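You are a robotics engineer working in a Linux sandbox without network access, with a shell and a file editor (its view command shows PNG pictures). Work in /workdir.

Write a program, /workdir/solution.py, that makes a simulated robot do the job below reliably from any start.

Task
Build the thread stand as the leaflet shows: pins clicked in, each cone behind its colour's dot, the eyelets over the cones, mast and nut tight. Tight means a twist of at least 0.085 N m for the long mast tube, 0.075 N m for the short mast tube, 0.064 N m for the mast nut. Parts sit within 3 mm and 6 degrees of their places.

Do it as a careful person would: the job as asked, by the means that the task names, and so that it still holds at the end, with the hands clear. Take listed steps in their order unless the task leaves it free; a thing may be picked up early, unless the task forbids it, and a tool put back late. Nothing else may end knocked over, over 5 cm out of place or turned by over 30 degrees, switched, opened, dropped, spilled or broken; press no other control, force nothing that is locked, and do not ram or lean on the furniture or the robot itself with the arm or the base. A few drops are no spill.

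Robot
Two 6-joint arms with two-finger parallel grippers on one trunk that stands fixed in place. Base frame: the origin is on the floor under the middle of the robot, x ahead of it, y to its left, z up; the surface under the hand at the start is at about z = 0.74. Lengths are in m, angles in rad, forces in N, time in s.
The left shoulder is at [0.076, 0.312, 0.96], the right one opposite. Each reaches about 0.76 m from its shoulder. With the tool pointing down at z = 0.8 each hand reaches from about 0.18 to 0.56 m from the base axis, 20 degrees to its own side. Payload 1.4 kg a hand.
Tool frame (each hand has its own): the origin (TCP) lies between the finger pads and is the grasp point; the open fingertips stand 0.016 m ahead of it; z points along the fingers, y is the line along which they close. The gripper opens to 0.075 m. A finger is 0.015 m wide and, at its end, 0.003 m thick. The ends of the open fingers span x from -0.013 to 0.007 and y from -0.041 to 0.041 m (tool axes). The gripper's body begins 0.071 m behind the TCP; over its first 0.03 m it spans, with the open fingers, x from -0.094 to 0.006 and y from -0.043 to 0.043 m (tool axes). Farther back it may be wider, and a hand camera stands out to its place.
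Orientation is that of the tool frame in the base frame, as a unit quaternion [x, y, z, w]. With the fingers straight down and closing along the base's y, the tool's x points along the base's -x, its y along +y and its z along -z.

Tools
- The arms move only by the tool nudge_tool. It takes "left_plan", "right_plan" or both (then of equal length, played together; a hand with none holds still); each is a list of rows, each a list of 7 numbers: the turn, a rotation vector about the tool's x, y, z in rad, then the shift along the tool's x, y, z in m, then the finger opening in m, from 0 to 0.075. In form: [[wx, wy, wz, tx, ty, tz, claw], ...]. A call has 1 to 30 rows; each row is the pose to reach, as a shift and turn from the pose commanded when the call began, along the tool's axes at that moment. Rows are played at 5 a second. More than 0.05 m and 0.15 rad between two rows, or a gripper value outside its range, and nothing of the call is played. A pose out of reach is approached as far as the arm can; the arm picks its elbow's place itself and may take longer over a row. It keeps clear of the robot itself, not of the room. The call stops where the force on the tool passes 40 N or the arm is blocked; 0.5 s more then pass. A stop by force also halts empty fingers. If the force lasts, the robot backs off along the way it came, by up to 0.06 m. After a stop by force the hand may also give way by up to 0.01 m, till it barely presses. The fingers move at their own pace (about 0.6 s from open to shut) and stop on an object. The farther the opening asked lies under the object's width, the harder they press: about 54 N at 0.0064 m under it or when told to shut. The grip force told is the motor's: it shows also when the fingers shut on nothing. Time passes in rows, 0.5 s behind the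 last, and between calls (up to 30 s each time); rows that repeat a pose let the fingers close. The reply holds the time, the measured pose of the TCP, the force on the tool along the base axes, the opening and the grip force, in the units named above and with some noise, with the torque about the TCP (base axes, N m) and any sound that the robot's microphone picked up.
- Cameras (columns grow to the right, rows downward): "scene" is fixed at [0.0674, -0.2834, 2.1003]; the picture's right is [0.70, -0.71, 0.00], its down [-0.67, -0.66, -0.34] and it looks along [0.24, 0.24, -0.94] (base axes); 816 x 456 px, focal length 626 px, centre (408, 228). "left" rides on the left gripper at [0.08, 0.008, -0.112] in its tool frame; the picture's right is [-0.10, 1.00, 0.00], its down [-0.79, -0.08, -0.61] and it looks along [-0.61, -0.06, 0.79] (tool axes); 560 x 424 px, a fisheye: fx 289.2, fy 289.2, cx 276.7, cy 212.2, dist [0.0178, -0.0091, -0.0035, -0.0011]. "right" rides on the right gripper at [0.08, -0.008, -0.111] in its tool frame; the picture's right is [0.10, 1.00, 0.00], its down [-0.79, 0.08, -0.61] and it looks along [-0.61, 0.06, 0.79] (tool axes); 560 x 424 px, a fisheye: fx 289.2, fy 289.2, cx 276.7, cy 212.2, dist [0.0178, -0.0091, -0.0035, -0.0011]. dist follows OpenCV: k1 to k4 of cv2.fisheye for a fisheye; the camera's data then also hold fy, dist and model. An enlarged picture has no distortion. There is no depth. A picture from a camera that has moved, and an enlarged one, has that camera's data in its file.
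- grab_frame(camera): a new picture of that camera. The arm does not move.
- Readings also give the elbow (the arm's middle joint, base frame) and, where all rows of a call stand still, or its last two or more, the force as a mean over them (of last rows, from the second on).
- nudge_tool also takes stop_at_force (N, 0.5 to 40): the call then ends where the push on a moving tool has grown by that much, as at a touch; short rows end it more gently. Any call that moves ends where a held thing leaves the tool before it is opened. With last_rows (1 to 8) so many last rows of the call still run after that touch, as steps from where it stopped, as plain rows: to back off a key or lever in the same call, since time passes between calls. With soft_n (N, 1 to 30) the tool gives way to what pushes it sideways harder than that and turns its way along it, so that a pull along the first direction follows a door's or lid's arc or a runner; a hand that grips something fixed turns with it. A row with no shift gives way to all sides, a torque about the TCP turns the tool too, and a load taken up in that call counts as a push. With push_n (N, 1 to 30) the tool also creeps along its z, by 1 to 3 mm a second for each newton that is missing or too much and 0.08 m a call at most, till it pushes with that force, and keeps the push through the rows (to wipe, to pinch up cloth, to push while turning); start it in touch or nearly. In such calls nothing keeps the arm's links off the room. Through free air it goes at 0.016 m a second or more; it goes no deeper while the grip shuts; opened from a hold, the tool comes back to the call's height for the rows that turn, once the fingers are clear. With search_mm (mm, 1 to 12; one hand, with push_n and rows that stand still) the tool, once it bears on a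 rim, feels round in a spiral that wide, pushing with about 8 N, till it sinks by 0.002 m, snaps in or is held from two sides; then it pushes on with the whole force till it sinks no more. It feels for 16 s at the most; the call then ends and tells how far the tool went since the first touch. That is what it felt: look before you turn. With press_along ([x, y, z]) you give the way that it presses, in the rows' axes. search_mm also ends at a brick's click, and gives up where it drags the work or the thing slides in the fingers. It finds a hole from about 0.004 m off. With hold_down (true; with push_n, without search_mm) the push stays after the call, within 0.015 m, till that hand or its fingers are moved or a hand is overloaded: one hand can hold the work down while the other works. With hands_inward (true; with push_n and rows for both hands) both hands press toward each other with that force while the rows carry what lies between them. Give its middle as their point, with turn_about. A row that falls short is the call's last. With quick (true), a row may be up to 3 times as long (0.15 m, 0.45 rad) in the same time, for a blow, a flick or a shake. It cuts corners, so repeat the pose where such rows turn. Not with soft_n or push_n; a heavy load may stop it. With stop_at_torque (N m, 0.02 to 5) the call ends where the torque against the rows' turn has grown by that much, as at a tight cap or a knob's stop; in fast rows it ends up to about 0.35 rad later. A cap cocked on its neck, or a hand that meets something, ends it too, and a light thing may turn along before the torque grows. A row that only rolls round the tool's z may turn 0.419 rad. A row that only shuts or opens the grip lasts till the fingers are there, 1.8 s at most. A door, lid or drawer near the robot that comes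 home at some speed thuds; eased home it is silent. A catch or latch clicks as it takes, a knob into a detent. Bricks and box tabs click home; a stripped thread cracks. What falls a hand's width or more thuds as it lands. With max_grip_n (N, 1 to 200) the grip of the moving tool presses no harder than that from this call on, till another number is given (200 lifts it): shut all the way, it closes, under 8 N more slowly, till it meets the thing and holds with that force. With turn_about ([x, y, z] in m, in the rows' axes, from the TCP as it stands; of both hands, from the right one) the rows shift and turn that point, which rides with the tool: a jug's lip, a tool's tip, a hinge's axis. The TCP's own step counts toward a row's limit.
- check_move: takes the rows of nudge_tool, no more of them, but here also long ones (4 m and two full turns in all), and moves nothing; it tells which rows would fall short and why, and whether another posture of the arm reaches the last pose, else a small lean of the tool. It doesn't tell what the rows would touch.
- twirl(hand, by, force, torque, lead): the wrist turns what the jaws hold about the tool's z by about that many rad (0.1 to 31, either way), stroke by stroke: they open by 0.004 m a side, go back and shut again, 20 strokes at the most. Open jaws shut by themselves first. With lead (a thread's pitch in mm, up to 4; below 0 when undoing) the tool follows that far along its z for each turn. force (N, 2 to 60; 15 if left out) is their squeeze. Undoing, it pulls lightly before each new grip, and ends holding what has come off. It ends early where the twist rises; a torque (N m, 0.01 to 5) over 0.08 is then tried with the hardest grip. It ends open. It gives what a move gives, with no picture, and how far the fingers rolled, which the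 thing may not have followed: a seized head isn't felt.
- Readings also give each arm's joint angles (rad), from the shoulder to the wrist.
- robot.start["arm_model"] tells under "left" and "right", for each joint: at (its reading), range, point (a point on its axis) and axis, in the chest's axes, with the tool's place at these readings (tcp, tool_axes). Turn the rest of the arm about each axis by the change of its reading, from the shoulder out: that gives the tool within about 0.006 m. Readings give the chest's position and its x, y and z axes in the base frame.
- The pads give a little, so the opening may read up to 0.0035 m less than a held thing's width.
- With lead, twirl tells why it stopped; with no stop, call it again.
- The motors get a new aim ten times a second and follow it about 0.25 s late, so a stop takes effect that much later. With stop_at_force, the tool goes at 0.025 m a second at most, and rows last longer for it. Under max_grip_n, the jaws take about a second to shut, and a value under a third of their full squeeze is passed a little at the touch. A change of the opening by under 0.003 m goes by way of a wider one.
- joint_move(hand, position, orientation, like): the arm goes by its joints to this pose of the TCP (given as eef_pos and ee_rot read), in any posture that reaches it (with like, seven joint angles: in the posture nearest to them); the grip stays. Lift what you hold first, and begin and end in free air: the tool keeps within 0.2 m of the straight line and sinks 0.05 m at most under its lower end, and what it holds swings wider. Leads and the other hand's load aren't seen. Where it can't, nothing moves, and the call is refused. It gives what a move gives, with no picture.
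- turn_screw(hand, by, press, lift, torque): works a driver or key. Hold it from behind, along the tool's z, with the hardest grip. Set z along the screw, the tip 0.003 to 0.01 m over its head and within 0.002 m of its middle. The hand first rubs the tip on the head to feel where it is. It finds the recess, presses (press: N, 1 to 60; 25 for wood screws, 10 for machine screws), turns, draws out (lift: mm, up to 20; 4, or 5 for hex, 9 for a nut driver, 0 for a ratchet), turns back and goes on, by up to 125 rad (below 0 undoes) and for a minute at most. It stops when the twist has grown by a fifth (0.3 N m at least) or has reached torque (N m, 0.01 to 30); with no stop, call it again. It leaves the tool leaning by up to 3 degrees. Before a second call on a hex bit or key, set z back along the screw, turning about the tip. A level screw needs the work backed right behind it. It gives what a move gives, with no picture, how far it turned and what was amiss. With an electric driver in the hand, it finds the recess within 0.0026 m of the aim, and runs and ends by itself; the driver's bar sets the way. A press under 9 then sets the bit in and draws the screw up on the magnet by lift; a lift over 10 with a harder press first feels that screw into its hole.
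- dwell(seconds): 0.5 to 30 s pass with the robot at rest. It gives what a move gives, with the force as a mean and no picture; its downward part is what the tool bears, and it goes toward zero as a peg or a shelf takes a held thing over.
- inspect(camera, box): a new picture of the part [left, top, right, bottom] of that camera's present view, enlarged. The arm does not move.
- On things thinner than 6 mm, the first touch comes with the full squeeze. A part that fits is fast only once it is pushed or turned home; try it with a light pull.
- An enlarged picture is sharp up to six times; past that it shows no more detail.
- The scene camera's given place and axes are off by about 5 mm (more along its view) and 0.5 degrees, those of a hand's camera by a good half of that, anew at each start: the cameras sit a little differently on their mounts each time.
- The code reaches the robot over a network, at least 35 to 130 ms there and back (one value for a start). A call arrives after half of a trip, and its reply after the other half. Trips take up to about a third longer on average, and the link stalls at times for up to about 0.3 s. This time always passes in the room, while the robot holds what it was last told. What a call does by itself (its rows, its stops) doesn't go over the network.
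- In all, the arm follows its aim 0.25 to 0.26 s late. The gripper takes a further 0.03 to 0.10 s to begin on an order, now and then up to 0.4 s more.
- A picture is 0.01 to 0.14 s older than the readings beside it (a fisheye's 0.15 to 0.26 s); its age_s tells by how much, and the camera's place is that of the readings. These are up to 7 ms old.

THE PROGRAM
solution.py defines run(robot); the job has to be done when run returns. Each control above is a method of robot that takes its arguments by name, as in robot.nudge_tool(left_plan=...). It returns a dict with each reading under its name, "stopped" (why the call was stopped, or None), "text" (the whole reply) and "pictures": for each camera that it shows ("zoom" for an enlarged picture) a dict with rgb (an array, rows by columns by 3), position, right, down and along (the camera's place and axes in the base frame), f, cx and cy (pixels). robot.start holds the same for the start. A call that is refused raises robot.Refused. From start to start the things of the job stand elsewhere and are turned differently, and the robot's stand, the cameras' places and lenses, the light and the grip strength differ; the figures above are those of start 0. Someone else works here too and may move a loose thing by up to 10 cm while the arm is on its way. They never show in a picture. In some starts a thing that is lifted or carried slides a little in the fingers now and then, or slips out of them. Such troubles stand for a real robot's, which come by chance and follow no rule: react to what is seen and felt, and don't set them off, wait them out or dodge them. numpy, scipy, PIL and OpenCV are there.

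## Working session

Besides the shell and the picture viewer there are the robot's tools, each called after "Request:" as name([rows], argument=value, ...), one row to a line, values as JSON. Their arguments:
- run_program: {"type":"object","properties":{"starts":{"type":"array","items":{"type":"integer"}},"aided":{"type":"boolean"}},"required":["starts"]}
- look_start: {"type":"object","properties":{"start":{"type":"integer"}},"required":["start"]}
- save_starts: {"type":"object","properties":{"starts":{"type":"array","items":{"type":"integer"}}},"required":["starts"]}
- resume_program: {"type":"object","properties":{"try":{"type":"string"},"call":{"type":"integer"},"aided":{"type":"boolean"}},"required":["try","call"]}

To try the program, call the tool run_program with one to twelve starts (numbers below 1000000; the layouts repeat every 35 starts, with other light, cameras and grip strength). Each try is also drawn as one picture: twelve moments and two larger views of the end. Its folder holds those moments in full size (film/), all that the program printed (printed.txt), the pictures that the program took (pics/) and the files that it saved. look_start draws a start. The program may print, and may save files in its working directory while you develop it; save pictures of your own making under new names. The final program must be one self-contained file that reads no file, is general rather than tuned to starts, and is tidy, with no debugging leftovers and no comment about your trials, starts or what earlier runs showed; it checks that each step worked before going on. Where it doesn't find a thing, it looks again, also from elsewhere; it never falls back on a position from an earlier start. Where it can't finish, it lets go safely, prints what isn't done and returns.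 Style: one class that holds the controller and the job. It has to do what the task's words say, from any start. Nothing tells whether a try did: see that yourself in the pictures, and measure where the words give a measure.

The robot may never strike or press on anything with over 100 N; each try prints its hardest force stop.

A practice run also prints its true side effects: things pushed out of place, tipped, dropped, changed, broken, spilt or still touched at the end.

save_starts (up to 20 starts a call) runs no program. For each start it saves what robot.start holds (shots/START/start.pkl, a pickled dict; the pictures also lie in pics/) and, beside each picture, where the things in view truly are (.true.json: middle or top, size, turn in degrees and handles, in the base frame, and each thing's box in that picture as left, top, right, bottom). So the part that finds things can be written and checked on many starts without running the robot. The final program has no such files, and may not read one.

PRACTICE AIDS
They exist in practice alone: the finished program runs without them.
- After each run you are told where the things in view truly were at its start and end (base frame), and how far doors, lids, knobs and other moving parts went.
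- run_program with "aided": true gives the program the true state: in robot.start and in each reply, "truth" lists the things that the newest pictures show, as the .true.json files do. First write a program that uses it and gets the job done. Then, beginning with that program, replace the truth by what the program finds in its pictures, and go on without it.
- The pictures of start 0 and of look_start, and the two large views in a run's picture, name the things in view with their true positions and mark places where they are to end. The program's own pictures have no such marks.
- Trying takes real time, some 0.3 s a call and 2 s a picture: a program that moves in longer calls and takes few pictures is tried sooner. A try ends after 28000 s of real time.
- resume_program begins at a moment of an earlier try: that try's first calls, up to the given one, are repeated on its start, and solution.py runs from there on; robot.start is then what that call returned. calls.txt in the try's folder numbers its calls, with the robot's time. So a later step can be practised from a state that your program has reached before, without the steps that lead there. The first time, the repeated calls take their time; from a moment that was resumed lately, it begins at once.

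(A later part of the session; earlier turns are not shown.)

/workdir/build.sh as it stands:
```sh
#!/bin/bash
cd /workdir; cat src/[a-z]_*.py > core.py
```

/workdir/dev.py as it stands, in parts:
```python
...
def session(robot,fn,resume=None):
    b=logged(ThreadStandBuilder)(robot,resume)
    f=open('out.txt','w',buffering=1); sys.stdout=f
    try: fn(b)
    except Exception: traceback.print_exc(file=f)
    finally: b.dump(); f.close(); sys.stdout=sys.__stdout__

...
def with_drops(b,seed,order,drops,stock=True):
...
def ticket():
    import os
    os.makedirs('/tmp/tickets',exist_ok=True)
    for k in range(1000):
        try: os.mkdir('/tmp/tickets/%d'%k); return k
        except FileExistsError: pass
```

View /tmp/ends.png

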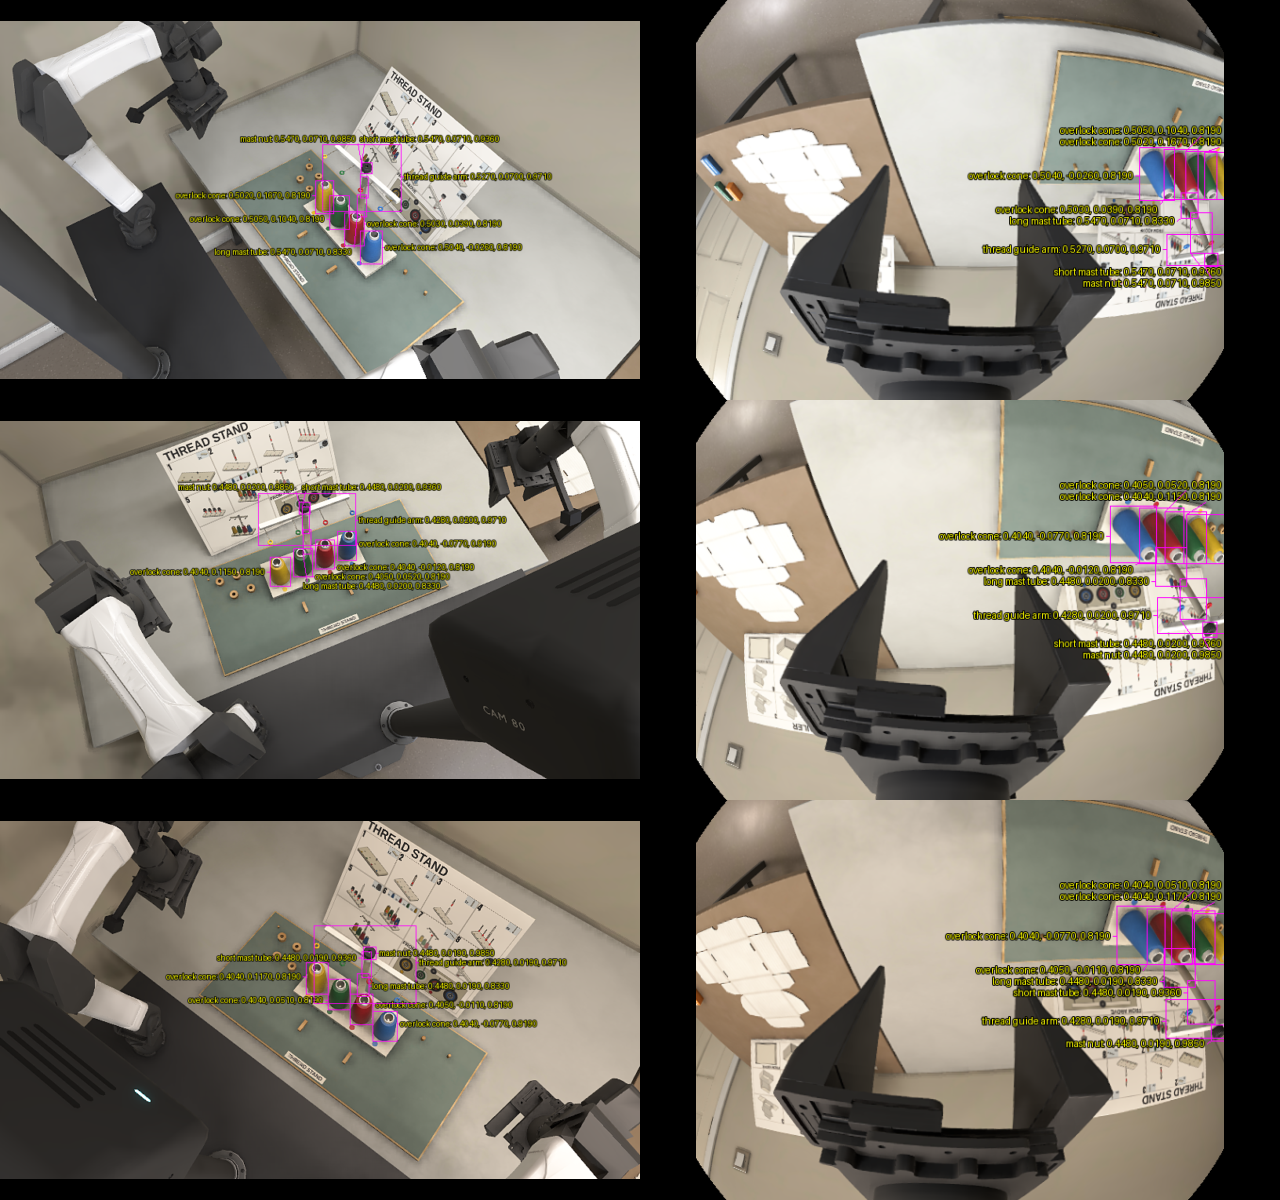

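```bash
cd /workdir; cat src/m_class.py | sed -n 331,606p
```

```text
    def outlooks(self, side, middles, dips, reaches, step=15):
        """Reachable tool poses from which the camera has a point in the clear part of its picture."""
        heading, dip, reach = (grid.ravel() for grid in np.meshgrid(np.arange(-150, 151, step) * DEG, np.array(dips) * DEG, reaches))
        eyes = np.reshape(middles, (-1, 1, 3)) - reach[:, None] * leaning(heading, np.pi / 2 - dip)[:, :, 2]
        turns = leaning(heading, np.pi / 2 - dip - 18 * DEG)
        tools = pose(eyes - turns @ self.arms[side].eye[:3, 3], turns).reshape(-1, 4, 4)
        return tools[self.joints_for(side, tools)[1] > 0.08]

    def in_sight(self, side, tools, points):
        """For each tool pose and each point, whether the camera would show it past the gripper."""
        arm = self.arms[side]
        local = carry(inverse(tools @ arm.eye), points)
        shown = (sample(self.free_mask(side), to_pixels(arm.lens, local)) > 0.99) & (local[..., 2] > 0.05)
        for row, eye in zip(shown, (tools @ arm.eye)[:, :3, 3]):
            row[row] = ~blocked(self.trunk(side), eye, points[row], 0.005)[:, 0]
        return shown

    def go_to_best(self, side, tools, costs, suits=lambda tool: True):
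        """Takes a hand to the cheapest of some poses that is clear and suits. Gives that pose's number, or None."""
        around, failures = self.surroundings(side), 0
        for k in np.argsort(costs):
            if costs[k] == np.inf or failures == 3:
                break
            if self.clearance(side, tools[k:k + 1], self.gap(side), around)[0] > 0.02 and suits(tools[k]):
                if self.travel(side, tools[k]):
                    return k
                failures += 1
        return None

    def journey(self, side, tools):
        """How far the joints have to turn for each of these poses."""
        arm = self.arms[side]
        return np.abs(self.joints_for(side, tools)[0] - backward(arm.links, arm.aim)[0]).max(axis=-1)

    def look_at(self, sides, points, skip=(), eyes=(), dips=(35, 50, 65, 80, 100)):
        """Takes one of some hands to where its camera shows all of some points, and from another direction than
        from the given eyes. Gives that hand, or None."""
        middle, options = np.mean(points, axis=0), []
        for side in sides:
            tools = self.outlooks(side, middle, dips, np.array([0.19, 0.23, 0.28, 0.34]) + 0.7 * np.ptp(points, axis=0).max() ** 1.5)
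            sights = middle - (tools @ self.arms[side].eye)[:, :3, 3]
            alike = np.max((unit(sights) @ unit(middle - np.reshape(eyes, (-1, 3))).T) ** 2, axis=1, initial=0)
            costs = 2 * alike + 3 * np.linalg.norm(sights, axis=1) + 0.1 * self.journey(side, tools)
            options.append((side, tools, np.where(self.in_sight(side, tools, points).all(axis=1), costs, np.inf)))
        for side, tools, costs in sorted(options, key=lambda option: option[2].min(initial=np.inf)):
            if len(sides) > 1:
                self.park(OTHER[side])
            screens, eye = self.screens(side, skip, own=False), self.arms[side].eye[:3, 3]
            if self.go_to_best(side, tools, costs, lambda tool: not blocked(screens, carry(tool, eye), points, 0.004).any()) is not None:
                return side
        return None

    # ------------------------------------------------------------ getting to know the arms and the table

    def find_fingertips(self, view):
        """Learns from a picture of the open fingers how the camera really sits on the hand."""
        arm = self.arms[view.side]
        fit = fit_shape(FINGERTIPS, np.eye(4), [(Record(rgb=view.rgb, f=view.f, bend=view.bend, centre=view.centre, pose=arm.mount), [])], slides(0.003, 0.003, 0.003))
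        if fit.share > 0.7:
            arm.eye_shifts.append(fit.frame[:3, 3])
            arm.eye = shifted(arm.mount, -np.median(arm.eye_shifts, axis=0))

    def learn_from(self, view):
        """Fits the arm's errors anew if the view shows the plate's marks."""
        arm = self.arms[view.side]
        if len(arm.eye_shifts) < 3:
            self.find_fingertips(view)
        marks, pixels = match_marks(self.place_view(view))
        if len(marks) >= 5:
            arm.sightings.append(Record(q=view.q, points=MARKS[marks], rays=local_rays(view, pixels)))
            arm.fit = fit_errors(arm)
        return view

    def find_plate(self, side):
        """Looks about until the plate shows, and makes its frame the one that this arm works in."""
        arm = self.arms[side]
        for middle in ((0.03, 0), (0.03, 0.15), (0.03, -0.15), (-0.1, 0), (0.15, 0), (0.03, 0.3), (0.03, -0.3)):
            tools = self.outlooks(side, [*middle, 0], (55, 65), (0.33, 0.38))
            if self.go_to_best(side, tools, np.abs(tools[:, 0, 1]) + 3 * tools[:, 0, 3]) is not None:
                view = self.take(side)
                plate = plate_in(view, 0.0)
                if plate is not None:
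                    for one in (arm, self.arms[OTHER[side]]):
                        one.root = one.root if one.sightings else inverse(plate) @ one.root
                    return self.learn_from(view)
        raise RuntimeError('the base plate is not to be seen')

    def calibrate(self, side):
        """Looks at the plate's marks in postures as unlike as can be, to learn where the hand truly is."""
        arm = self.arms[side]
        views = [self.find_plate(side)]
        for _ in range(12):
            if len(arm.sightings) >= 8:
                break
            middles = list(itertools.product([-0.018], (-0.15, -0.06, 0, 0.06, 0.15), (0, 0.06)))
            tools = self.outlooks(side, middles, (22, 33, 45, 60, 75), (0.21, 0.27, 0.33))
            tools = tools[self.in_sight(side, tools, MARKS).all(axis=1)]
            so_far = np.eye(18) + information(arm, np.array([view.q for view in views])).sum(axis=0)
            gains = np.linalg.slogdet(so_far + information(arm, self.joints_for(side, tools)[0]))[1]
            if self.go_to_best(side, tools, 0.1 * self.journey(side, tools) - gains) is not None:
                views.append(self.learn_from(self.take(side)))
        if len(arm.sightings) < 4:
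            raise RuntimeError("the %s camera does not make out the plate's marks" % side)
        return views

    def survey(self, cells, views=(), times=3, most=16, learn=False):
        """Takes pictures until each of some places has been seen from several directions."""
        views, middles = list(views), cells[np.unique(np.rint(cells[:, :2] / 0.11), axis=0, return_index=True)[1]]

        def sights(eyes, shown):
            ways = cells - eyes[:, None]
            return unit(ways) * (shown & (np.linalg.norm(ways, axis=2) < 0.45) & (unit(ways)[..., 2] < -0.55))[..., None]

        def worth(ways, earlier):
            return np.linalg.norm(ways, axis=-1) * np.clip((1 - np.einsum('...nd,vnd->...nv', ways, earlier).max(axis=-1)) / 0.08, 0, 1)

        options = {}
        for side in SIDES:
            tools = self.outlooks(side, middles, (50, 62, 75), (0.28, 0.34), 30)
            tools = tools[tools[:, 2, 3] > 0.16]
            options[side] = tools, sights((tools @ self.arms[side].eye)[:, :3, 3], self.in_sight(side, tools, cells))
        for _ in range(most):
            earlier, need = np.zeros((1, len(cells), 3)), np.full(len(cells), float(times))
            for view in views:
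                ways = sights(view.pose[None, :3, 3], sample(view.free, project(view, cells)[None]) > 0.99)
                earlier, need = np.vstack([earlier, ways]), np.maximum(need - worth(ways[0], earlier), 0)
            gains = {side: worth(ways, earlier) @ need / (1 + 0.1 * self.journey(side, tools)) for side, (tools, ways) in options.items()}
            side = max(SIDES, key=lambda side: gains[side].max(initial=0) * (1.3 if views and views[-1].side == side else 1))
            tools, ways = options[side]
            if gains[side].max(initial=0) < 0.04 * len(cells):
                break
            self.park(OTHER[side])
            k = self.go_to_best(side, tools, np.where(gains[side] > 0.02 * len(cells), -gains[side], np.inf))
            if k is None:
                options[side] = tools[:0], ways[:0]
            else:
                views.append(self.learn_from(self.take(side)) if learn else self.take(side))
        return [self.place_view(view) for view in views]

    def find_trunk(self):
        """Settles where the robot's trunk is, by looking over its front edge with both cameras."""
        base, sights = np.mean([base_of(arm) for arm in self.arms.values()], axis=0), []
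        base[2, 3] = TABLE - TABLE_HEIGHT
        for side in SIDES[::-1]:
            self.park(OTHER[side])
            if self.travel(side, base @ pose([0.21, 0.12 * SIGN[side], 1.0], leaning(0, 0))):
                self.play(side, [self.aim(side)] * 2)
                view = self.take(side)
                view.free = view.past_hand
                sights.append((view, []))
        fit = fit_shape(TRUNK, base, sights, slides(0.008))
        print('trunk', len(sights), mm(base[:3, 3]), mm(fit.frame[:3, 3]), round(fit.share, 2), round(fit.seen))  #DBG
        self.base = fit.frame if fit.share > 0.3 else base

    def take_stock(self):
        """Gets to know both arms, looks over the table and finds every part."""
        views = []
        for side in SIDES:
            self.park(OTHER[side])
            views += self.calibrate(side)
        self.find_trunk()
        self.first_views = views = self.survey(table_cells(0.04), views, times=4, learn=True)
        edge = find_leaflet(views)
        if edge is not None:
            self.leaflet = carry(edge, LEAFLET / 1000)
        self.search(views, table_cells(0.005), 5)
        if self.missing():
            raise RuntimeError('a %s is not to be found' % self.missing()[0].kind)
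        for part in self.parts[1:]:
            for place in HANDLING[part.kind].rests:
                part.home = part.frame
                self.fixtures.append(carry(part.frame, [*place, 0]) * [1, 1, 0] + BOARD * UP + SHAPES['rest'].cloud)

    def candidates(self, kind, colour, count, views, cells, fallen=False):
        """Where some pictures seem to show a kind of part, apart from the parts whose places are known."""
        known = [carry(frame, piece) for shape, frame in self.known() for piece in shape.pieces]
        homes = [carry(part.home, piece) for part in self.parts if part.kind == kind and part.home is not None for piece in SHAPES[kind].pieces]
        earlier = [without(view, homes) for view in self.first_views if homes]
        if kind == 'arm':
            found = find_arm(views, cells, known, fallen)
        elif fallen:
            found = find_fallen(kind, views, earlier, cells, known)
        elif hasattr(SHAPES[kind], 'shaft'):
            found = find_rods(kind, views, earlier, cells, known, count)
        else:
            found = find_blobs(kind, colour or 'dark', views, cells, known, count)
        leaflet = faces_of(1000 * self.leaflet)[None]
        return sorted((one for one in found if outside(leaflet, one.frame[:3, 3]) > 0), key=lambda one: -one.score)

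    def look_closer(self, part, frame):
        """Looks from near by and from several sides at what may be a part. Gives the best fit of its outline."""
        shape, sides, views, sights = SHAPES[part.kind], SIDES, [], []
        middle, fallen = carry(frame, shape.middle), hasattr(shape, 'shaft') and frame[2, 2] < 0.99
        for _ in range(3):
            side = self.look_at(sides, carry(frame, shape.middle + np.outer([-0.3, 0.3], shape.span)), (), [view.pose[:3, 3] for view in views])
            if side:
                sides = [side]
                views.append(self.take(side))
                sights.append(self.sight(side, part, frame, middle + circle(8, 0.08 if fallen else 0.5 * shape.span.min() + 0.012)))
        if fallen:
            best = fit_fallen(shape, frame, [(view, screens) for view, (_, screens) in zip(views, sights)], sights)
        else:
            found = self.candidates(part.kind, part.colour, 1, views, table_cells(0.004, middle, 0.13 if part.kind == 'arm' else 0.02))
            best = fit_closely(part, [frame, *(one.frame for one in found)], sights)
            if found and hasattr(shape, 'finned'):
                best.frame, best.share = best.frame if best.share > 0.28 else found[0].frame, max(best.share, found[0].score - 0.17)
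        print('    closer', sides, len(sights), '%s %d %.2f %s' % (mm(carry(best.frame, shape.middle)), np.arccos(min(1, best.frame[2, 2])) / DEG, best.share, self.tr(part, best.frame)))  #DBG
        return best

    def find(self, part, views, cells, dismissed):
        """Gives a part the pose of the likeliest candidate that bears a closer look; so too the like parts that are missing."""
        shape, lost = SHAPES[part.kind], [one for one in self.missing() if (one.kind, one.colour) == (part.kind, part.colour)]
        rounds = [False] if part.home is None else [True] if part.kind == 'arm' else [False, True]
        for one in (one for fallen in rounds if lost for one in self.candidates(part.kind, part.colour, len(lost) + 5, views, cells, fallen)):
            middle, room = carry(one.frame, shape.middle), 0.7 * shape.span.min() + 0.004
            taken = [carry(frame, other.middle) for other, frame in self.known()]
            if lost and one.score > FAINT and np.linalg.norm(taken + dismissed - middle, axis=1).min() > room:
                print('   cand', part.kind, part.colour, np.round(middle * 1000), round(np.degrees(np.arccos(min(1, one.frame[2, 2])))), round(one.score, 2), self.tr(part, one.frame))  #DBG
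                if one.score < SURE or one.frame[2, 2] < 0.99 or views is not self.first_views:
                    fit = self.look_closer(part, one.frame)
                    one = Record(frame=settled(shape, fit.frame) if fit.share > 0.28 else one.frame, score=one.score + (fit.share - 0.2) * (fit.seen > 20))
                if one.score < LIKELY or np.linalg.norm(taken - carry(one.frame, shape.middle), axis=1).min() < room:
                    dismissed.append(middle)
                else:
                    lost.pop().frame = one.frame

    def search(self, views, cells, attempts):
        """Looks for every part whose place is not known: in some views first, then in more of the whole table."""
        for attempt in range(attempts):
            if attempt and self.missing():
                cells = table_cells(0.005)
                views = self.survey(table_cells(0.04), views if attempt % 2 else (), times=4 + attempt // 3)
            for part in {(part.kind, part.colour): part for part in self.missing()}.values():
                self.find(part, views, cells, [])
                for view in views + self.first_views:
                    view.maps.clear()
        self.searching = False

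    def find_again(self, part, place):
        """Looks for a part that is not where it was thought to be, first round that place."""
        part.frame, part.seat, part.lost_at = None, None, place
        for side in SIDES:
            self.park(side, OPEN)
        self.searching = True
        self.search(self.survey(table_cells(0.03, place, 0.13), times=4), table_cells(0.005, place, 0.16), 2)

    def keep_watch(self):
        """Looks whether the parts that stand about loose are still where they were, and finds those that are not."""
        for side in SIDES:
            self.park(side, OPEN)
        views = [Record(**{**vars(self.take(side)), 'reach': 0.7}) for side in SIDES if self.loose()]
        for part in self.loose():
            shape, middle = SHAPES[part.kind], carry(part.frame, SHAPES[part.kind].middle)
            others = [carry(frame, piece) for other, frame in self.known([part]) for piece in other.pieces]
            clear = [view for view in (without(view, others, middle) for view in views) if shown(view, carry(part.frame, shape.hull)).mean() > 0.5]
            score = functools.partial(silhouette_scores, shape, part.colour or 'dark', views=3 * clear)
            print('   watch', part.kind, part.colour, len(clear), round(improve(shape, score, middle, part.frame[:3, 2], 0.004, 0).score, 2), self.tr(part, part.frame))  #DBG
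            if clear and improve(shape, score, middle, part.frame[:3, 2], 0.004, 0).score < FAINT and self.look_closer(part, part.frame).share < FAINT:
                self.find_again(part, middle)

    def at_hand(self, errand):
        """The parts that can serve for a step of the leaflet. While there are none, those that got lost are looked for again."""
        parts = [part for part in self.parts if (part.kind, part.colour) == (errand.kind, errand.colour) and part.seat is None]
        for _ in range(3):
            if all(part.frame is None for part in parts):
                self.find_again(parts[0], parts[0].lost_at)
        if all(part.frame is None for part in parts):
            raise RuntimeError('the %s is not to be found' % errand.name)
        return [part for part in parts if part.frame is not None]

    def loose(self):
        return [part for part in self.parts if part.kind in ('cone', 'holder') and part.seat is None and part.frame is not None]

    def missing(self):
        return [part for part in self.parts if part.frame is None]
```

```bash
cd /workdir; cp final.py /tmp/final_032.py; cp -r src /tmp/src_032; ./build.sh; rm -rf /tmp/tickets; cat > solution.py <<'E'
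import sys; sys.path.insert(0,'/workdir')
from dev import *
def run(robot):
    seed=int(abs(robot.start['left_eef_pos'][0])*1e4)
    A=([0,1,14,15],[0,1,14,15]); B=([2,3,4,5,6,10],[2,3,6,10])
    k=ticket()
    session(robot,lambda b:with_drops(b,seed+k,*(A if k%2 else B)))
E
```

```text
(no output)
```

Request:
run_program(starts=[491,492,493,494,495,497,498,499], aided=true)

```text
start 491: the program ran to its end; ended at 1170 s after 770 calls; force stops 0; side effects: none; picture: runs/033_start491/film.png
truly, at the start (base frame, m): cone holder middle [0.298, 0.25, 0.763], turned -159.0 degrees; cone holder middle [0.319, 0.034, 0.768], turned -150.0 degrees; cone holder middle [0.297, 0.164, 0.762], turned 140.0 degrees; cone holder middle [0.513, 0.318, 0.757], turned 78.0 degrees; overlock cone middle [0.45, -0.295, 0.801], turned -90.0 degrees; overlock cone middle [0.365, -0.21, 0.801], turned -90.0 degrees; overlock cone middle [0.365, -0.295, 0.801], turned -90.0 degrees; overlock cone middle [0.45, -0.21, 0.801], turned -90.0 degrees; thread guide arm middle [0.387, -0.03, 0.766], turned -90.0 degrees; spool pin middle [0.51, 0.15, 0.801], turned -90.0 degrees; spool pin middle [0.51, 0.198, 0.801], turned -90.0 degrees; spool pin middle [0.56, 0.174, 0.801], turned -90.0 degrees; spool pin middle [0.56, 0.222, 0.801], turned -90.0 degrees; long mast tube middle [0.55, -0.21, 0.814], turned -90.0 degrees; short mast tube middle [0.55, -0.28, 0.803], turned -90.0 degrees; mast nut middle [0.58, 0.25, 0.758], turned -90.0 degrees
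truly, at the end (base frame, m): cone holder middle [0.298, 0.25, 0.763], turned -159.0 degrees; cone holder middle [0.376, -0.018, 0.776], turned -158.0 degrees; cone holder middle [0.505, -0.128, 0.789], turned 85.0 degrees; cone holder middle [0.513, 0.318, 0.757], turned 78.0 degrees; overlock cone middle [0.45, -0.295, 0.801], turned -90.0 degrees; overlock cone middle [0.365, -0.21, 0.801], turned -90.0 degrees; overlock cone middle [0.365, -0.295, 0.801], turned -90.0 degrees; overlock cone middle [0.506, -0.128, 0.819], turned -34.0 degrees; thread guide arm middle [0.386, -0.03, 0.766], turned -89.0 degrees; spool pin middle [0.504, 0.002, 0.806], turned -89.0 degrees; spool pin middle [0.504, 0.067, 0.807], turned 101.0 degrees; spool pin middle [0.504, -0.063, 0.806], turned -99.0 degrees; spool pin middle [0.504, -0.127, 0.807], turned -95.0 degrees; long mast tube middle [0.55, -0.21, 0.814], turned -90.0 degrees; short mast tube middle [0.55, -0.28, 0.803], turned -90.0 degrees; mast nut middle [0.58, 0.25, 0.758], turned -90.0 degrees

start 492: the program ran to its end; ended at 1638 s after 1219 calls; force stops 0; side effects: stand holder on the floor; picture: runs/033_start492/film.png
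truly, at the start (base frame, m): cone holder middle [0.399, 0.019, 0.768], turned 16.0 degrees; cone holder middle [0.295, 0.128, 0.757], turned -2.0 degrees; cone holder middle [0.549, 0.21, 0.762], turned -19.0 degrees; cone holder middle [0.353, 0.125, 0.768], turned 24.0 degrees; overlock cone middle [0.45, -0.395, 0.801], turned -90.0 degrees; overlock cone middle [0.365, -0.31, 0.801], turned -90.0 degrees; overlock cone middle [0.365, -0.395, 0.801], turned -90.0 degrees; overlock cone middle [0.45, -0.31, 0.801], turned -90.0 degrees; thread guide arm middle [0.387, -0.13, 0.766], turned -90.0 degrees; spool pin middle [0.51, 0.05, 0.801], turned -90.0 degrees; spool pin middle [0.51, 0.098, 0.801], turned -90.0 degrees; spool pin middle [0.56, 0.074, 0.801], turned -90.0 degrees; spool pin middle [0.56, 0.122, 0.801], turned -90.0 degrees; long mast tube middle [0.55, -0.31, 0.814], turned -90.0 degrees; short mast tube middle [0.55, -0.38, 0.803], turned -90.0 degrees; mast nut middle [0.58, 0.15, 0.758], turned -90.0 degrees
truly, at the end (base frame, m): cone holder middle [0.33, 0.136, 0.017], turned -177.0 degrees; cone holder middle [0.295, 0.128, 0.757], turned -2.0 degrees; cone holder middle [0.549, 0.211, 0.762], turned -18.0 degrees; cone holder middle [0.505, -0.226, 0.79], turned -17.0 degrees; overlock cone middle [0.394, 0.062, 0.801], turned -40.0 degrees; overlock cone middle [0.365, -0.31, 0.801], turned -90.0 degrees; overlock cone middle [0.365, -0.395, 0.801], turned -90.0 degrees; overlock cone middle [0.505, -0.226, 0.819], turned 12.0 degrees; thread guide arm middle [0.388, -0.13, 0.766], turned -90.0 degrees; spool pin middle [0.506, -0.226, 0.807], turned -14.0 degrees; spool pin middle [0.505, -0.163, 0.806], turned -50.0 degrees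; spool pin middle [0.505, -0.098, 0.807], turned -84.0 degrees; spool pin middle [0.505, -0.032, 0.807], turned -168.0 degrees; long mast tube middle [0.55, -0.31, 0.814], turned -90.0 degrees; short mast tube middle [0.55, -0.38, 0.803], turned -90.0 degrees; mast nut middle [0.58, 0.15, 0.758], turned -90.0 degrees

start 493: the program ran to its end; ended at 2038 s after 1514 calls; force stops 2, the hardest at 40 N; side effects: none; picture: runs/033_start493/film.png
truly, at the start (base frame, m): cone holder middle [0.566, 0.286, 0.757], turned 32.0 degrees; cone holder middle [0.294, 0.09, 0.757], turned 135.0 degrees; cone holder middle [0.297, -0.11, 0.762], turned 40.0 degrees; cone holder middle [0.388, 0.175, 0.768], turned 26.0 degrees; overlock cone middle [0.45, -0.345, 0.801], turned -90.0 degrees; overlock cone middle [0.375, -0.269, 0.801], turned 65.0 degrees; overlock cone middle [0.365, -0.345, 0.801], turned -90.0 degrees; overlock cone middle [0.45, -0.26, 0.801], turned -90.0 degrees; thread guide arm middle [0.387, -0.08, 0.766], turned -90.0 degrees; spool pin middle [0.51, 0.1, 0.801], turned -90.0 degrees; spool pin middle [0.51, 0.148, 0.801], turned -90.0 degrees; spool pin middle [0.56, 0.124, 0.801], turned -90.0 degrees; spool pin middle [0.56, 0.172, 0.801], turned -90.0 degrees; long mast tube middle [0.55, -0.26, 0.814], turned -90.0 degrees; short mast tube middle [0.55, -0.33, 0.803], turned -90.0 degrees; mast nut middle [0.58, 0.2, 0.758], turned -90.0 degrees
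truly, at the end (base frame, m): cone holder middle [0.566, 0.286, 0.757], turned 32.0 degrees; cone holder middle [0.294, 0.09, 0.757], turned 135.0 degrees; cone holder middle [0.505, -0.179, 0.789], turned 14.0 degrees; cone holder middle [0.389, 0.175, 0.768], turned 26.0 degrees; overlock cone middle [0.45, -0.346, 0.801], turned -90.0 degrees; overlock cone middle [0.375, -0.269, 0.801], turned 65.0 degrees; overlock cone middle [0.365, -0.345, 0.801], turned -90.0 degrees; overlock cone middle [0.506, -0.178, 0.819], turned -90.0 degrees; thread guide arm middle [0.387, -0.08, 0.766], turned -90.0 degrees; spool pin middle [0.505, -0.049, 0.806], turned -90.0 degrees; spool pin middle [0.505, -0.179, 0.807], turned -75.0 degrees; spool pin middle [0.505, -0.114, 0.807], turned 35.0 degrees; spool pin middle [0.505, 0.015, 0.807], turned 130.0 degrees; long mast tube middle [0.55, -0.261, 0.814], turned -90.0 degrees; short mast tube middle [0.55, -0.331, 0.803], turned -90.0 degrees; mast nut middle [0.581, 0.199, 0.758], turned -90.0 degrees

start 494: the program ran to its end; ended at 1030 s after 688 calls; force stops 0; side effects: none; picture: runs/033_start494/film.png
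truly, at the start (base frame, m): cone holder middle [0.227, 0.22, 0.768], turned 98.0 degrees; cone holder middle [0.408, 0.268, 0.768], turned 13.0 degrees; cone holder middle [0.204, 0.017, 0.764], turned 175.0 degrees; cone holder middle [0.301, 0.289, 0.768], turned 20.0 degrees; overlock cone middle [0.35, -0.295, 0.801], turned -90.0 degrees; overlock cone middle [0.265, -0.21, 0.801], turned -90.0 degrees; overlock cone middle [0.265, -0.295, 0.801], turned -90.0 degrees; overlock cone middle [0.35, -0.21, 0.801], turned -90.0 degrees; thread guide arm middle [0.287, -0.03, 0.766], turned -90.0 degrees; spool pin middle [0.41, 0.15, 0.801], turned -90.0 degrees; spool pin middle [0.41, 0.198, 0.801], turned -90.0 degrees; spool pin middle [0.46, 0.174, 0.801], turned -90.0 degrees; spool pin middle [0.46, 0.222, 0.801], turned -90.0 degrees; long mast tube middle [0.45, -0.21, 0.814], turned -90.0 degrees; short mast tube middle [0.45, -0.28, 0.803], turned -90.0 degrees; mast nut middle [0.467, 0.262, 0.758], turned -172.0 degrees
truly, at the end (base frame, m): cone holder middle [0.227, 0.22, 0.768], turned 98.0 degrees; cone holder middle [0.565, 0.183, 0.757], turned 53.0 degrees; cone holder middle [0.204, 0.017, 0.764], turned 175.0 degrees; cone holder middle [0.405, -0.127, 0.789], turned 10.0 degrees; overlock cone middle [0.297, 0.161, 0.801], turned -41.0 degrees; overlock cone middle [0.265, -0.21, 0.801], turned -90.0 degrees; overlock cone middle [0.265, -0.295, 0.801], turned -90.0 degrees; overlock cone middle [0.405, -0.128, 0.819], turned -99.0 degrees; thread guide arm middle [0.287, -0.03, 0.766], turned -90.0 degrees; spool pin middle [0.404, 0.002, 0.806], turned -89.0 degrees; spool pin middle [0.404, -0.127, 0.807], turned -100.0 degrees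; spool pin middle [0.404, -0.062, 0.807], turned -14.0 degrees; spool pin middle [0.404, 0.067, 0.806], turned 117.0 degrees; long mast tube middle [0.45, -0.21, 0.814], turned -90.0 degrees; short mast tube middle [0.45, -0.28, 0.803], turned -90.0 degrees; mast nut middle [0.467, 0.262, 0.758], turned -172.0 degrees

start 495: the program ran to its end; ended at 1633 s after 906 calls; force stops 0; side effects: none; picture: runs/033_start495/film.png
truly, at the start (base frame, m): cone holder middle [0.197, 0.064, 0.762], turned -141.0 degrees; cone holder middle [0.228, 0.294, 0.768], turned 102.0 degrees; cone holder middle [0.503, 0.373, 0.757], turned 38.0 degrees; cone holder middle [0.4, 0.36, 0.762], turned 106.0 degrees; overlock cone middle [0.35, -0.245, 0.801], turned -90.0 degrees; overlock cone middle [0.248, -0.17, 0.801], turned 126.0 degrees; overlock cone middle [0.275, -0.253, 0.801], turned 86.0 degrees; overlock cone middle [0.35, -0.16, 0.801], turned -90.0 degrees; thread guide arm middle [0.287, 0.02, 0.766], turned -90.0 degrees; spool pin middle [0.41, 0.2, 0.801], turned -90.0 degrees; spool pin middle [0.41, 0.248, 0.801], turned -90.0 degrees; spool pin middle [0.46, 0.224, 0.801], turned -90.0 degrees; spool pin middle [0.46, 0.272, 0.801], turned -90.0 degrees; long mast tube middle [0.45, -0.16, 0.814], turned -90.0 degrees; short mast tube middle [0.45, -0.23, 0.803], turned -90.0 degrees; mast nut middle [0.48, 0.3, 0.758], turned -90.0 degrees
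truly, at the end (base frame, m): cone holder middle [0.196, 0.064, 0.762], turned -142.0 degrees; cone holder middle [0.228, 0.294, 0.768], turned 102.0 degrees; cone holder middle [0.503, 0.373, 0.757], turned 38.0 degrees; cone holder middle [0.4, 0.36, 0.762], turned 106.0 degrees; overlock cone middle [0.35, -0.245, 0.801], turned -90.0 degrees; overlock cone middle [0.248, -0.17, 0.801], turned 126.0 degrees; overlock cone middle [0.275, -0.253, 0.801], turned 86.0 degrees; overlock cone middle [0.35, -0.16, 0.801], turned -90.0 degrees; thread guide arm middle [0.428, 0.02, 0.971], turned -91.0 degrees; spool pin middle [0.41, 0.2, 0.801], turned -90.0 degrees; spool pin middle [0.41, 0.248, 0.801], turned -90.0 degrees; spool pin middle [0.46, 0.224, 0.801], turned -90.0 degrees; spool pin middle [0.46, 0.272, 0.801], turned -90.0 degrees; long mast tube middle [0.448, 0.02, 0.833], turned -90.0 degrees; short mast tube middle [0.448, 0.02, 0.936], turned -78.0 degrees; mast nut middle [0.448, 0.02, 0.985], turned 24.0 degrees
truly, parts that move: white mailer left inner wall turns from 90 (shut) to 0 (open) degrees: 0 at the start, 0 to 0 on the way, 0 at the end

start 497: the program ran to its end; ended at 1379 s after 692 calls; force stops 0; side effects: none; picture: runs/033_start497/film.png
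truly, at the start (base frame, m): cone holder middle [0.296, 0.369, 0.757], turned 40.0 degrees; cone holder middle [0.421, 0.362, 0.757], turned -140.0 degrees; cone holder middle [0.271, 0.168, 0.768], turned 25.0 degrees; cone holder middle [0.176, 0.321, 0.757], turned -105.0 degrees; overlock cone middle [0.345, -0.229, 0.801], turned 6.0 degrees; overlock cone middle [0.265, -0.16, 0.801], turned -90.0 degrees; overlock cone middle [0.265, -0.245, 0.801], turned -90.0 degrees; overlock cone middle [0.35, -0.16, 0.801], turned -90.0 degrees; thread guide arm middle [0.287, 0.02, 0.766], turned -90.0 degrees; spool pin middle [0.41, 0.2, 0.801], turned -90.0 degrees; spool pin middle [0.41, 0.248, 0.801], turned -90.0 degrees; spool pin middle [0.46, 0.224, 0.801], turned -90.0 degrees; spool pin middle [0.46, 0.272, 0.801], turned -90.0 degrees; long mast tube middle [0.45, -0.16, 0.814], turned -90.0 degrees; short mast tube middle [0.45, -0.23, 0.803], turned -90.0 degrees; mast nut middle [0.48, 0.3, 0.758], turned -90.0 degrees
truly, at the end (base frame, m): cone holder middle [0.296, 0.369, 0.757], turned 40.0 degrees; cone holder middle [0.421, 0.362, 0.757], turned -140.0 degrees; cone holder middle [0.271, 0.168, 0.768], turned 25.0 degrees; cone holder middle [0.176, 0.321, 0.757], turned -105.0 degrees; overlock cone middle [0.345, -0.229, 0.801], turned 6.0 degrees; overlock cone middle [0.265, -0.16, 0.801], turned -90.0 degrees; overlock cone middle [0.265, -0.245, 0.801], turned -90.0 degrees; overlock cone middle [0.35, -0.16, 0.801], turned -90.0 degrees; thread guide arm middle [0.429, 0.021, 0.971], turned -90.0 degrees; spool pin middle [0.41, 0.2, 0.801], turned -90.0 degrees; spool pin middle [0.41, 0.248, 0.801], turned -90.0 degrees; spool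 pin middle [0.46, 0.224, 0.801], turned -90.0 degrees; spool pin middle [0.46, 0.272, 0.801], turned -90.0 degrees; long mast tube middle [0.449, 0.02, 0.833], turned -12.0 degrees; short mast tube middle [0.449, 0.02, 0.936], turned -85.0 degrees; mast nut middle [0.449, 0.02, 0.985], turned -120.0 degrees
truly, parts that move: white mailer left inner wall turns from 90 (shut) to 0 (open) degrees: 0 at the start, 0 to 0 on the way, 0 at the end

start 498: the program ran to its end; ended at 2860 s after 1921 calls; force stops 0; side effects: none; picture: runs/033_start498/film.png
truly, at the start (base frame, m): cone holder middle [0.413, 0.341, 0.757], turned -180.0 degrees; cone holder middle [0.21, 0.292, 0.764], turned -119.0 degrees; cone holder middle [0.527, 0.32, 0.757], turned 78.0 degrees; cone holder middle [0.217, 0.163, 0.768], turned 104.0 degrees; overlock cone middle [0.35, -0.295, 0.801], turned -90.0 degrees; overlock cone middle [0.265, -0.21, 0.801], turned -90.0 degrees; overlock cone middle [0.247, -0.306, 0.801], turned -67.0 degrees; overlock cone middle [0.35, -0.21, 0.801], turned -90.0 degrees; thread guide arm middle [0.287, -0.03, 0.766], turned -90.0 degrees; spool pin middle [0.41, 0.15, 0.801], turned -90.0 degrees; spool pin middle [0.41, 0.198, 0.801], turned -90.0 degrees; spool pin middle [0.46, 0.174, 0.801], turned -90.0 degrees; spool pin middle [0.46, 0.222, 0.801], turned -90.0 degrees; long mast tube middle [0.45, -0.21, 0.814], turned -90.0 degrees; short mast tube middle [0.45, -0.28, 0.803], turned -90.0 degrees; mast nut middle [0.47, 0.264, 0.758], turned -6.0 degrees
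truly, at the end (base frame, m): cone holder middle [0.413, 0.341, 0.757], turned -180.0 degrees; cone holder middle [0.21, 0.292, 0.764], turned -119.0 degrees; cone holder middle [0.527, 0.32, 0.757], turned 78.0 degrees; cone holder middle [0.217, 0.163, 0.768], turned 104.0 degrees; overlock cone middle [0.35, -0.295, 0.801], turned -90.0 degrees; overlock cone middle [0.265, -0.21, 0.801], turned -90.0 degrees; overlock cone middle [0.247, -0.306, 0.801], turned -67.0 degrees; overlock cone middle [0.306, 0.159, 0.801], turned -94.0 degrees; thread guide arm middle [0.425, -0.03, 0.781], turned -90.0 degrees; spool pin middle [0.41, 0.15, 0.801], turned -90.0 degrees; spool pin middle [0.41, 0.198, 0.801], turned -90.0 degrees; spool pin middle [0.46, 0.174, 0.801], turned -90.0 degrees; spool pin middle [0.46, 0.222, 0.801], turned -90.0 degrees; long mast tube middle [0.574, 0.01, 0.748], turned 2.0 degrees; short mast tube middle [0.545, -0.012, 0.747], turned -155.0 degrees
truly, parts that move: white mailer left inner wall turns from 90 (shut) to 0 (open) degrees: 0 at the start, 0 to 0 on the way, 0 at the end; white mailer left wall top turns from 90 (shut) to 0 (open) degrees: 0 at the start, 0 to 0 on the way, 0 at the end

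start 499: the program ran to its end; ended at 1426 s after 743 calls; force stops 0; side effects: none; picture: runs/033_start499/film.png
truly, at the start (base frame, m): cone holder middle [0.628, 0.432, 0.757], turned 60.0 degrees; cone holder middle [0.297, 0.077, 0.762], turned 91.0 degrees; cone holder middle [0.496, 0.386, 0.768], turned -164.0 degrees; cone holder middle [0.604, 0.193, 0.768], turned -180.0 degrees; overlock cone middle [0.45, -0.195, 0.801], turned -90.0 degrees; overlock cone middle [0.365, -0.11, 0.801], turned -90.0 degrees; overlock cone middle [0.365, -0.195, 0.801], turned -90.0 degrees; overlock cone middle [0.45, -0.11, 0.801], turned -90.0 degrees; thread guide arm middle [0.387, 0.07, 0.766], turned -90.0 degrees; spool pin middle [0.51, 0.25, 0.801], turned -90.0 degrees; spool pin middle [0.51, 0.298, 0.801], turned -90.0 degrees; spool pin middle [0.56, 0.274, 0.801], turned -90.0 degrees; spool pin middle [0.56, 0.322, 0.801], turned -90.0 degrees; long mast tube middle [0.55, -0.11, 0.814], turned -90.0 degrees; short mast tube middle [0.55, -0.18, 0.803], turned -90.0 degrees; mast nut middle [0.58, 0.35, 0.758], turned -90.0 degrees
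truly, at the end (base frame, m): cone holder middle [0.628, 0.432, 0.757], turned 60.0 degrees; cone holder middle [0.296, 0.077, 0.762], turned 92.0 degrees; cone holder middle [0.496, 0.386, 0.768], turned -164.0 degrees; cone holder middle [0.604, 0.193, 0.768], turned -180.0 degrees; overlock cone middle [0.45, -0.195, 0.801], turned -90.0 degrees; overlock cone middle [0.365, -0.11, 0.801], turned -90.0 degrees; overlock cone middle [0.365, -0.195, 0.801], turned -90.0 degrees; overlock cone middle [0.45, -0.11, 0.801], turned -90.0 degrees; thread guide arm middle [0.528, 0.07, 0.971], turned -90.0 degrees; spool pin middle [0.51, 0.25, 0.801], turned -90.0 degrees; spool pin middle [0.51, 0.298, 0.801], turned -90.0 degrees; spool pin middle [0.56, 0.274, 0.801], turned -90.0 degrees; spool pin middle [0.56, 0.322, 0.801], turned -90.0 degrees; long mast tube middle [0.548, 0.07, 0.833], turned -118.0 degrees; short mast tube middle [0.548, 0.07, 0.936], turned -99.0 degrees; mast nut middle [0.548, 0.07, 0.985], turned -178.0 degrees
```

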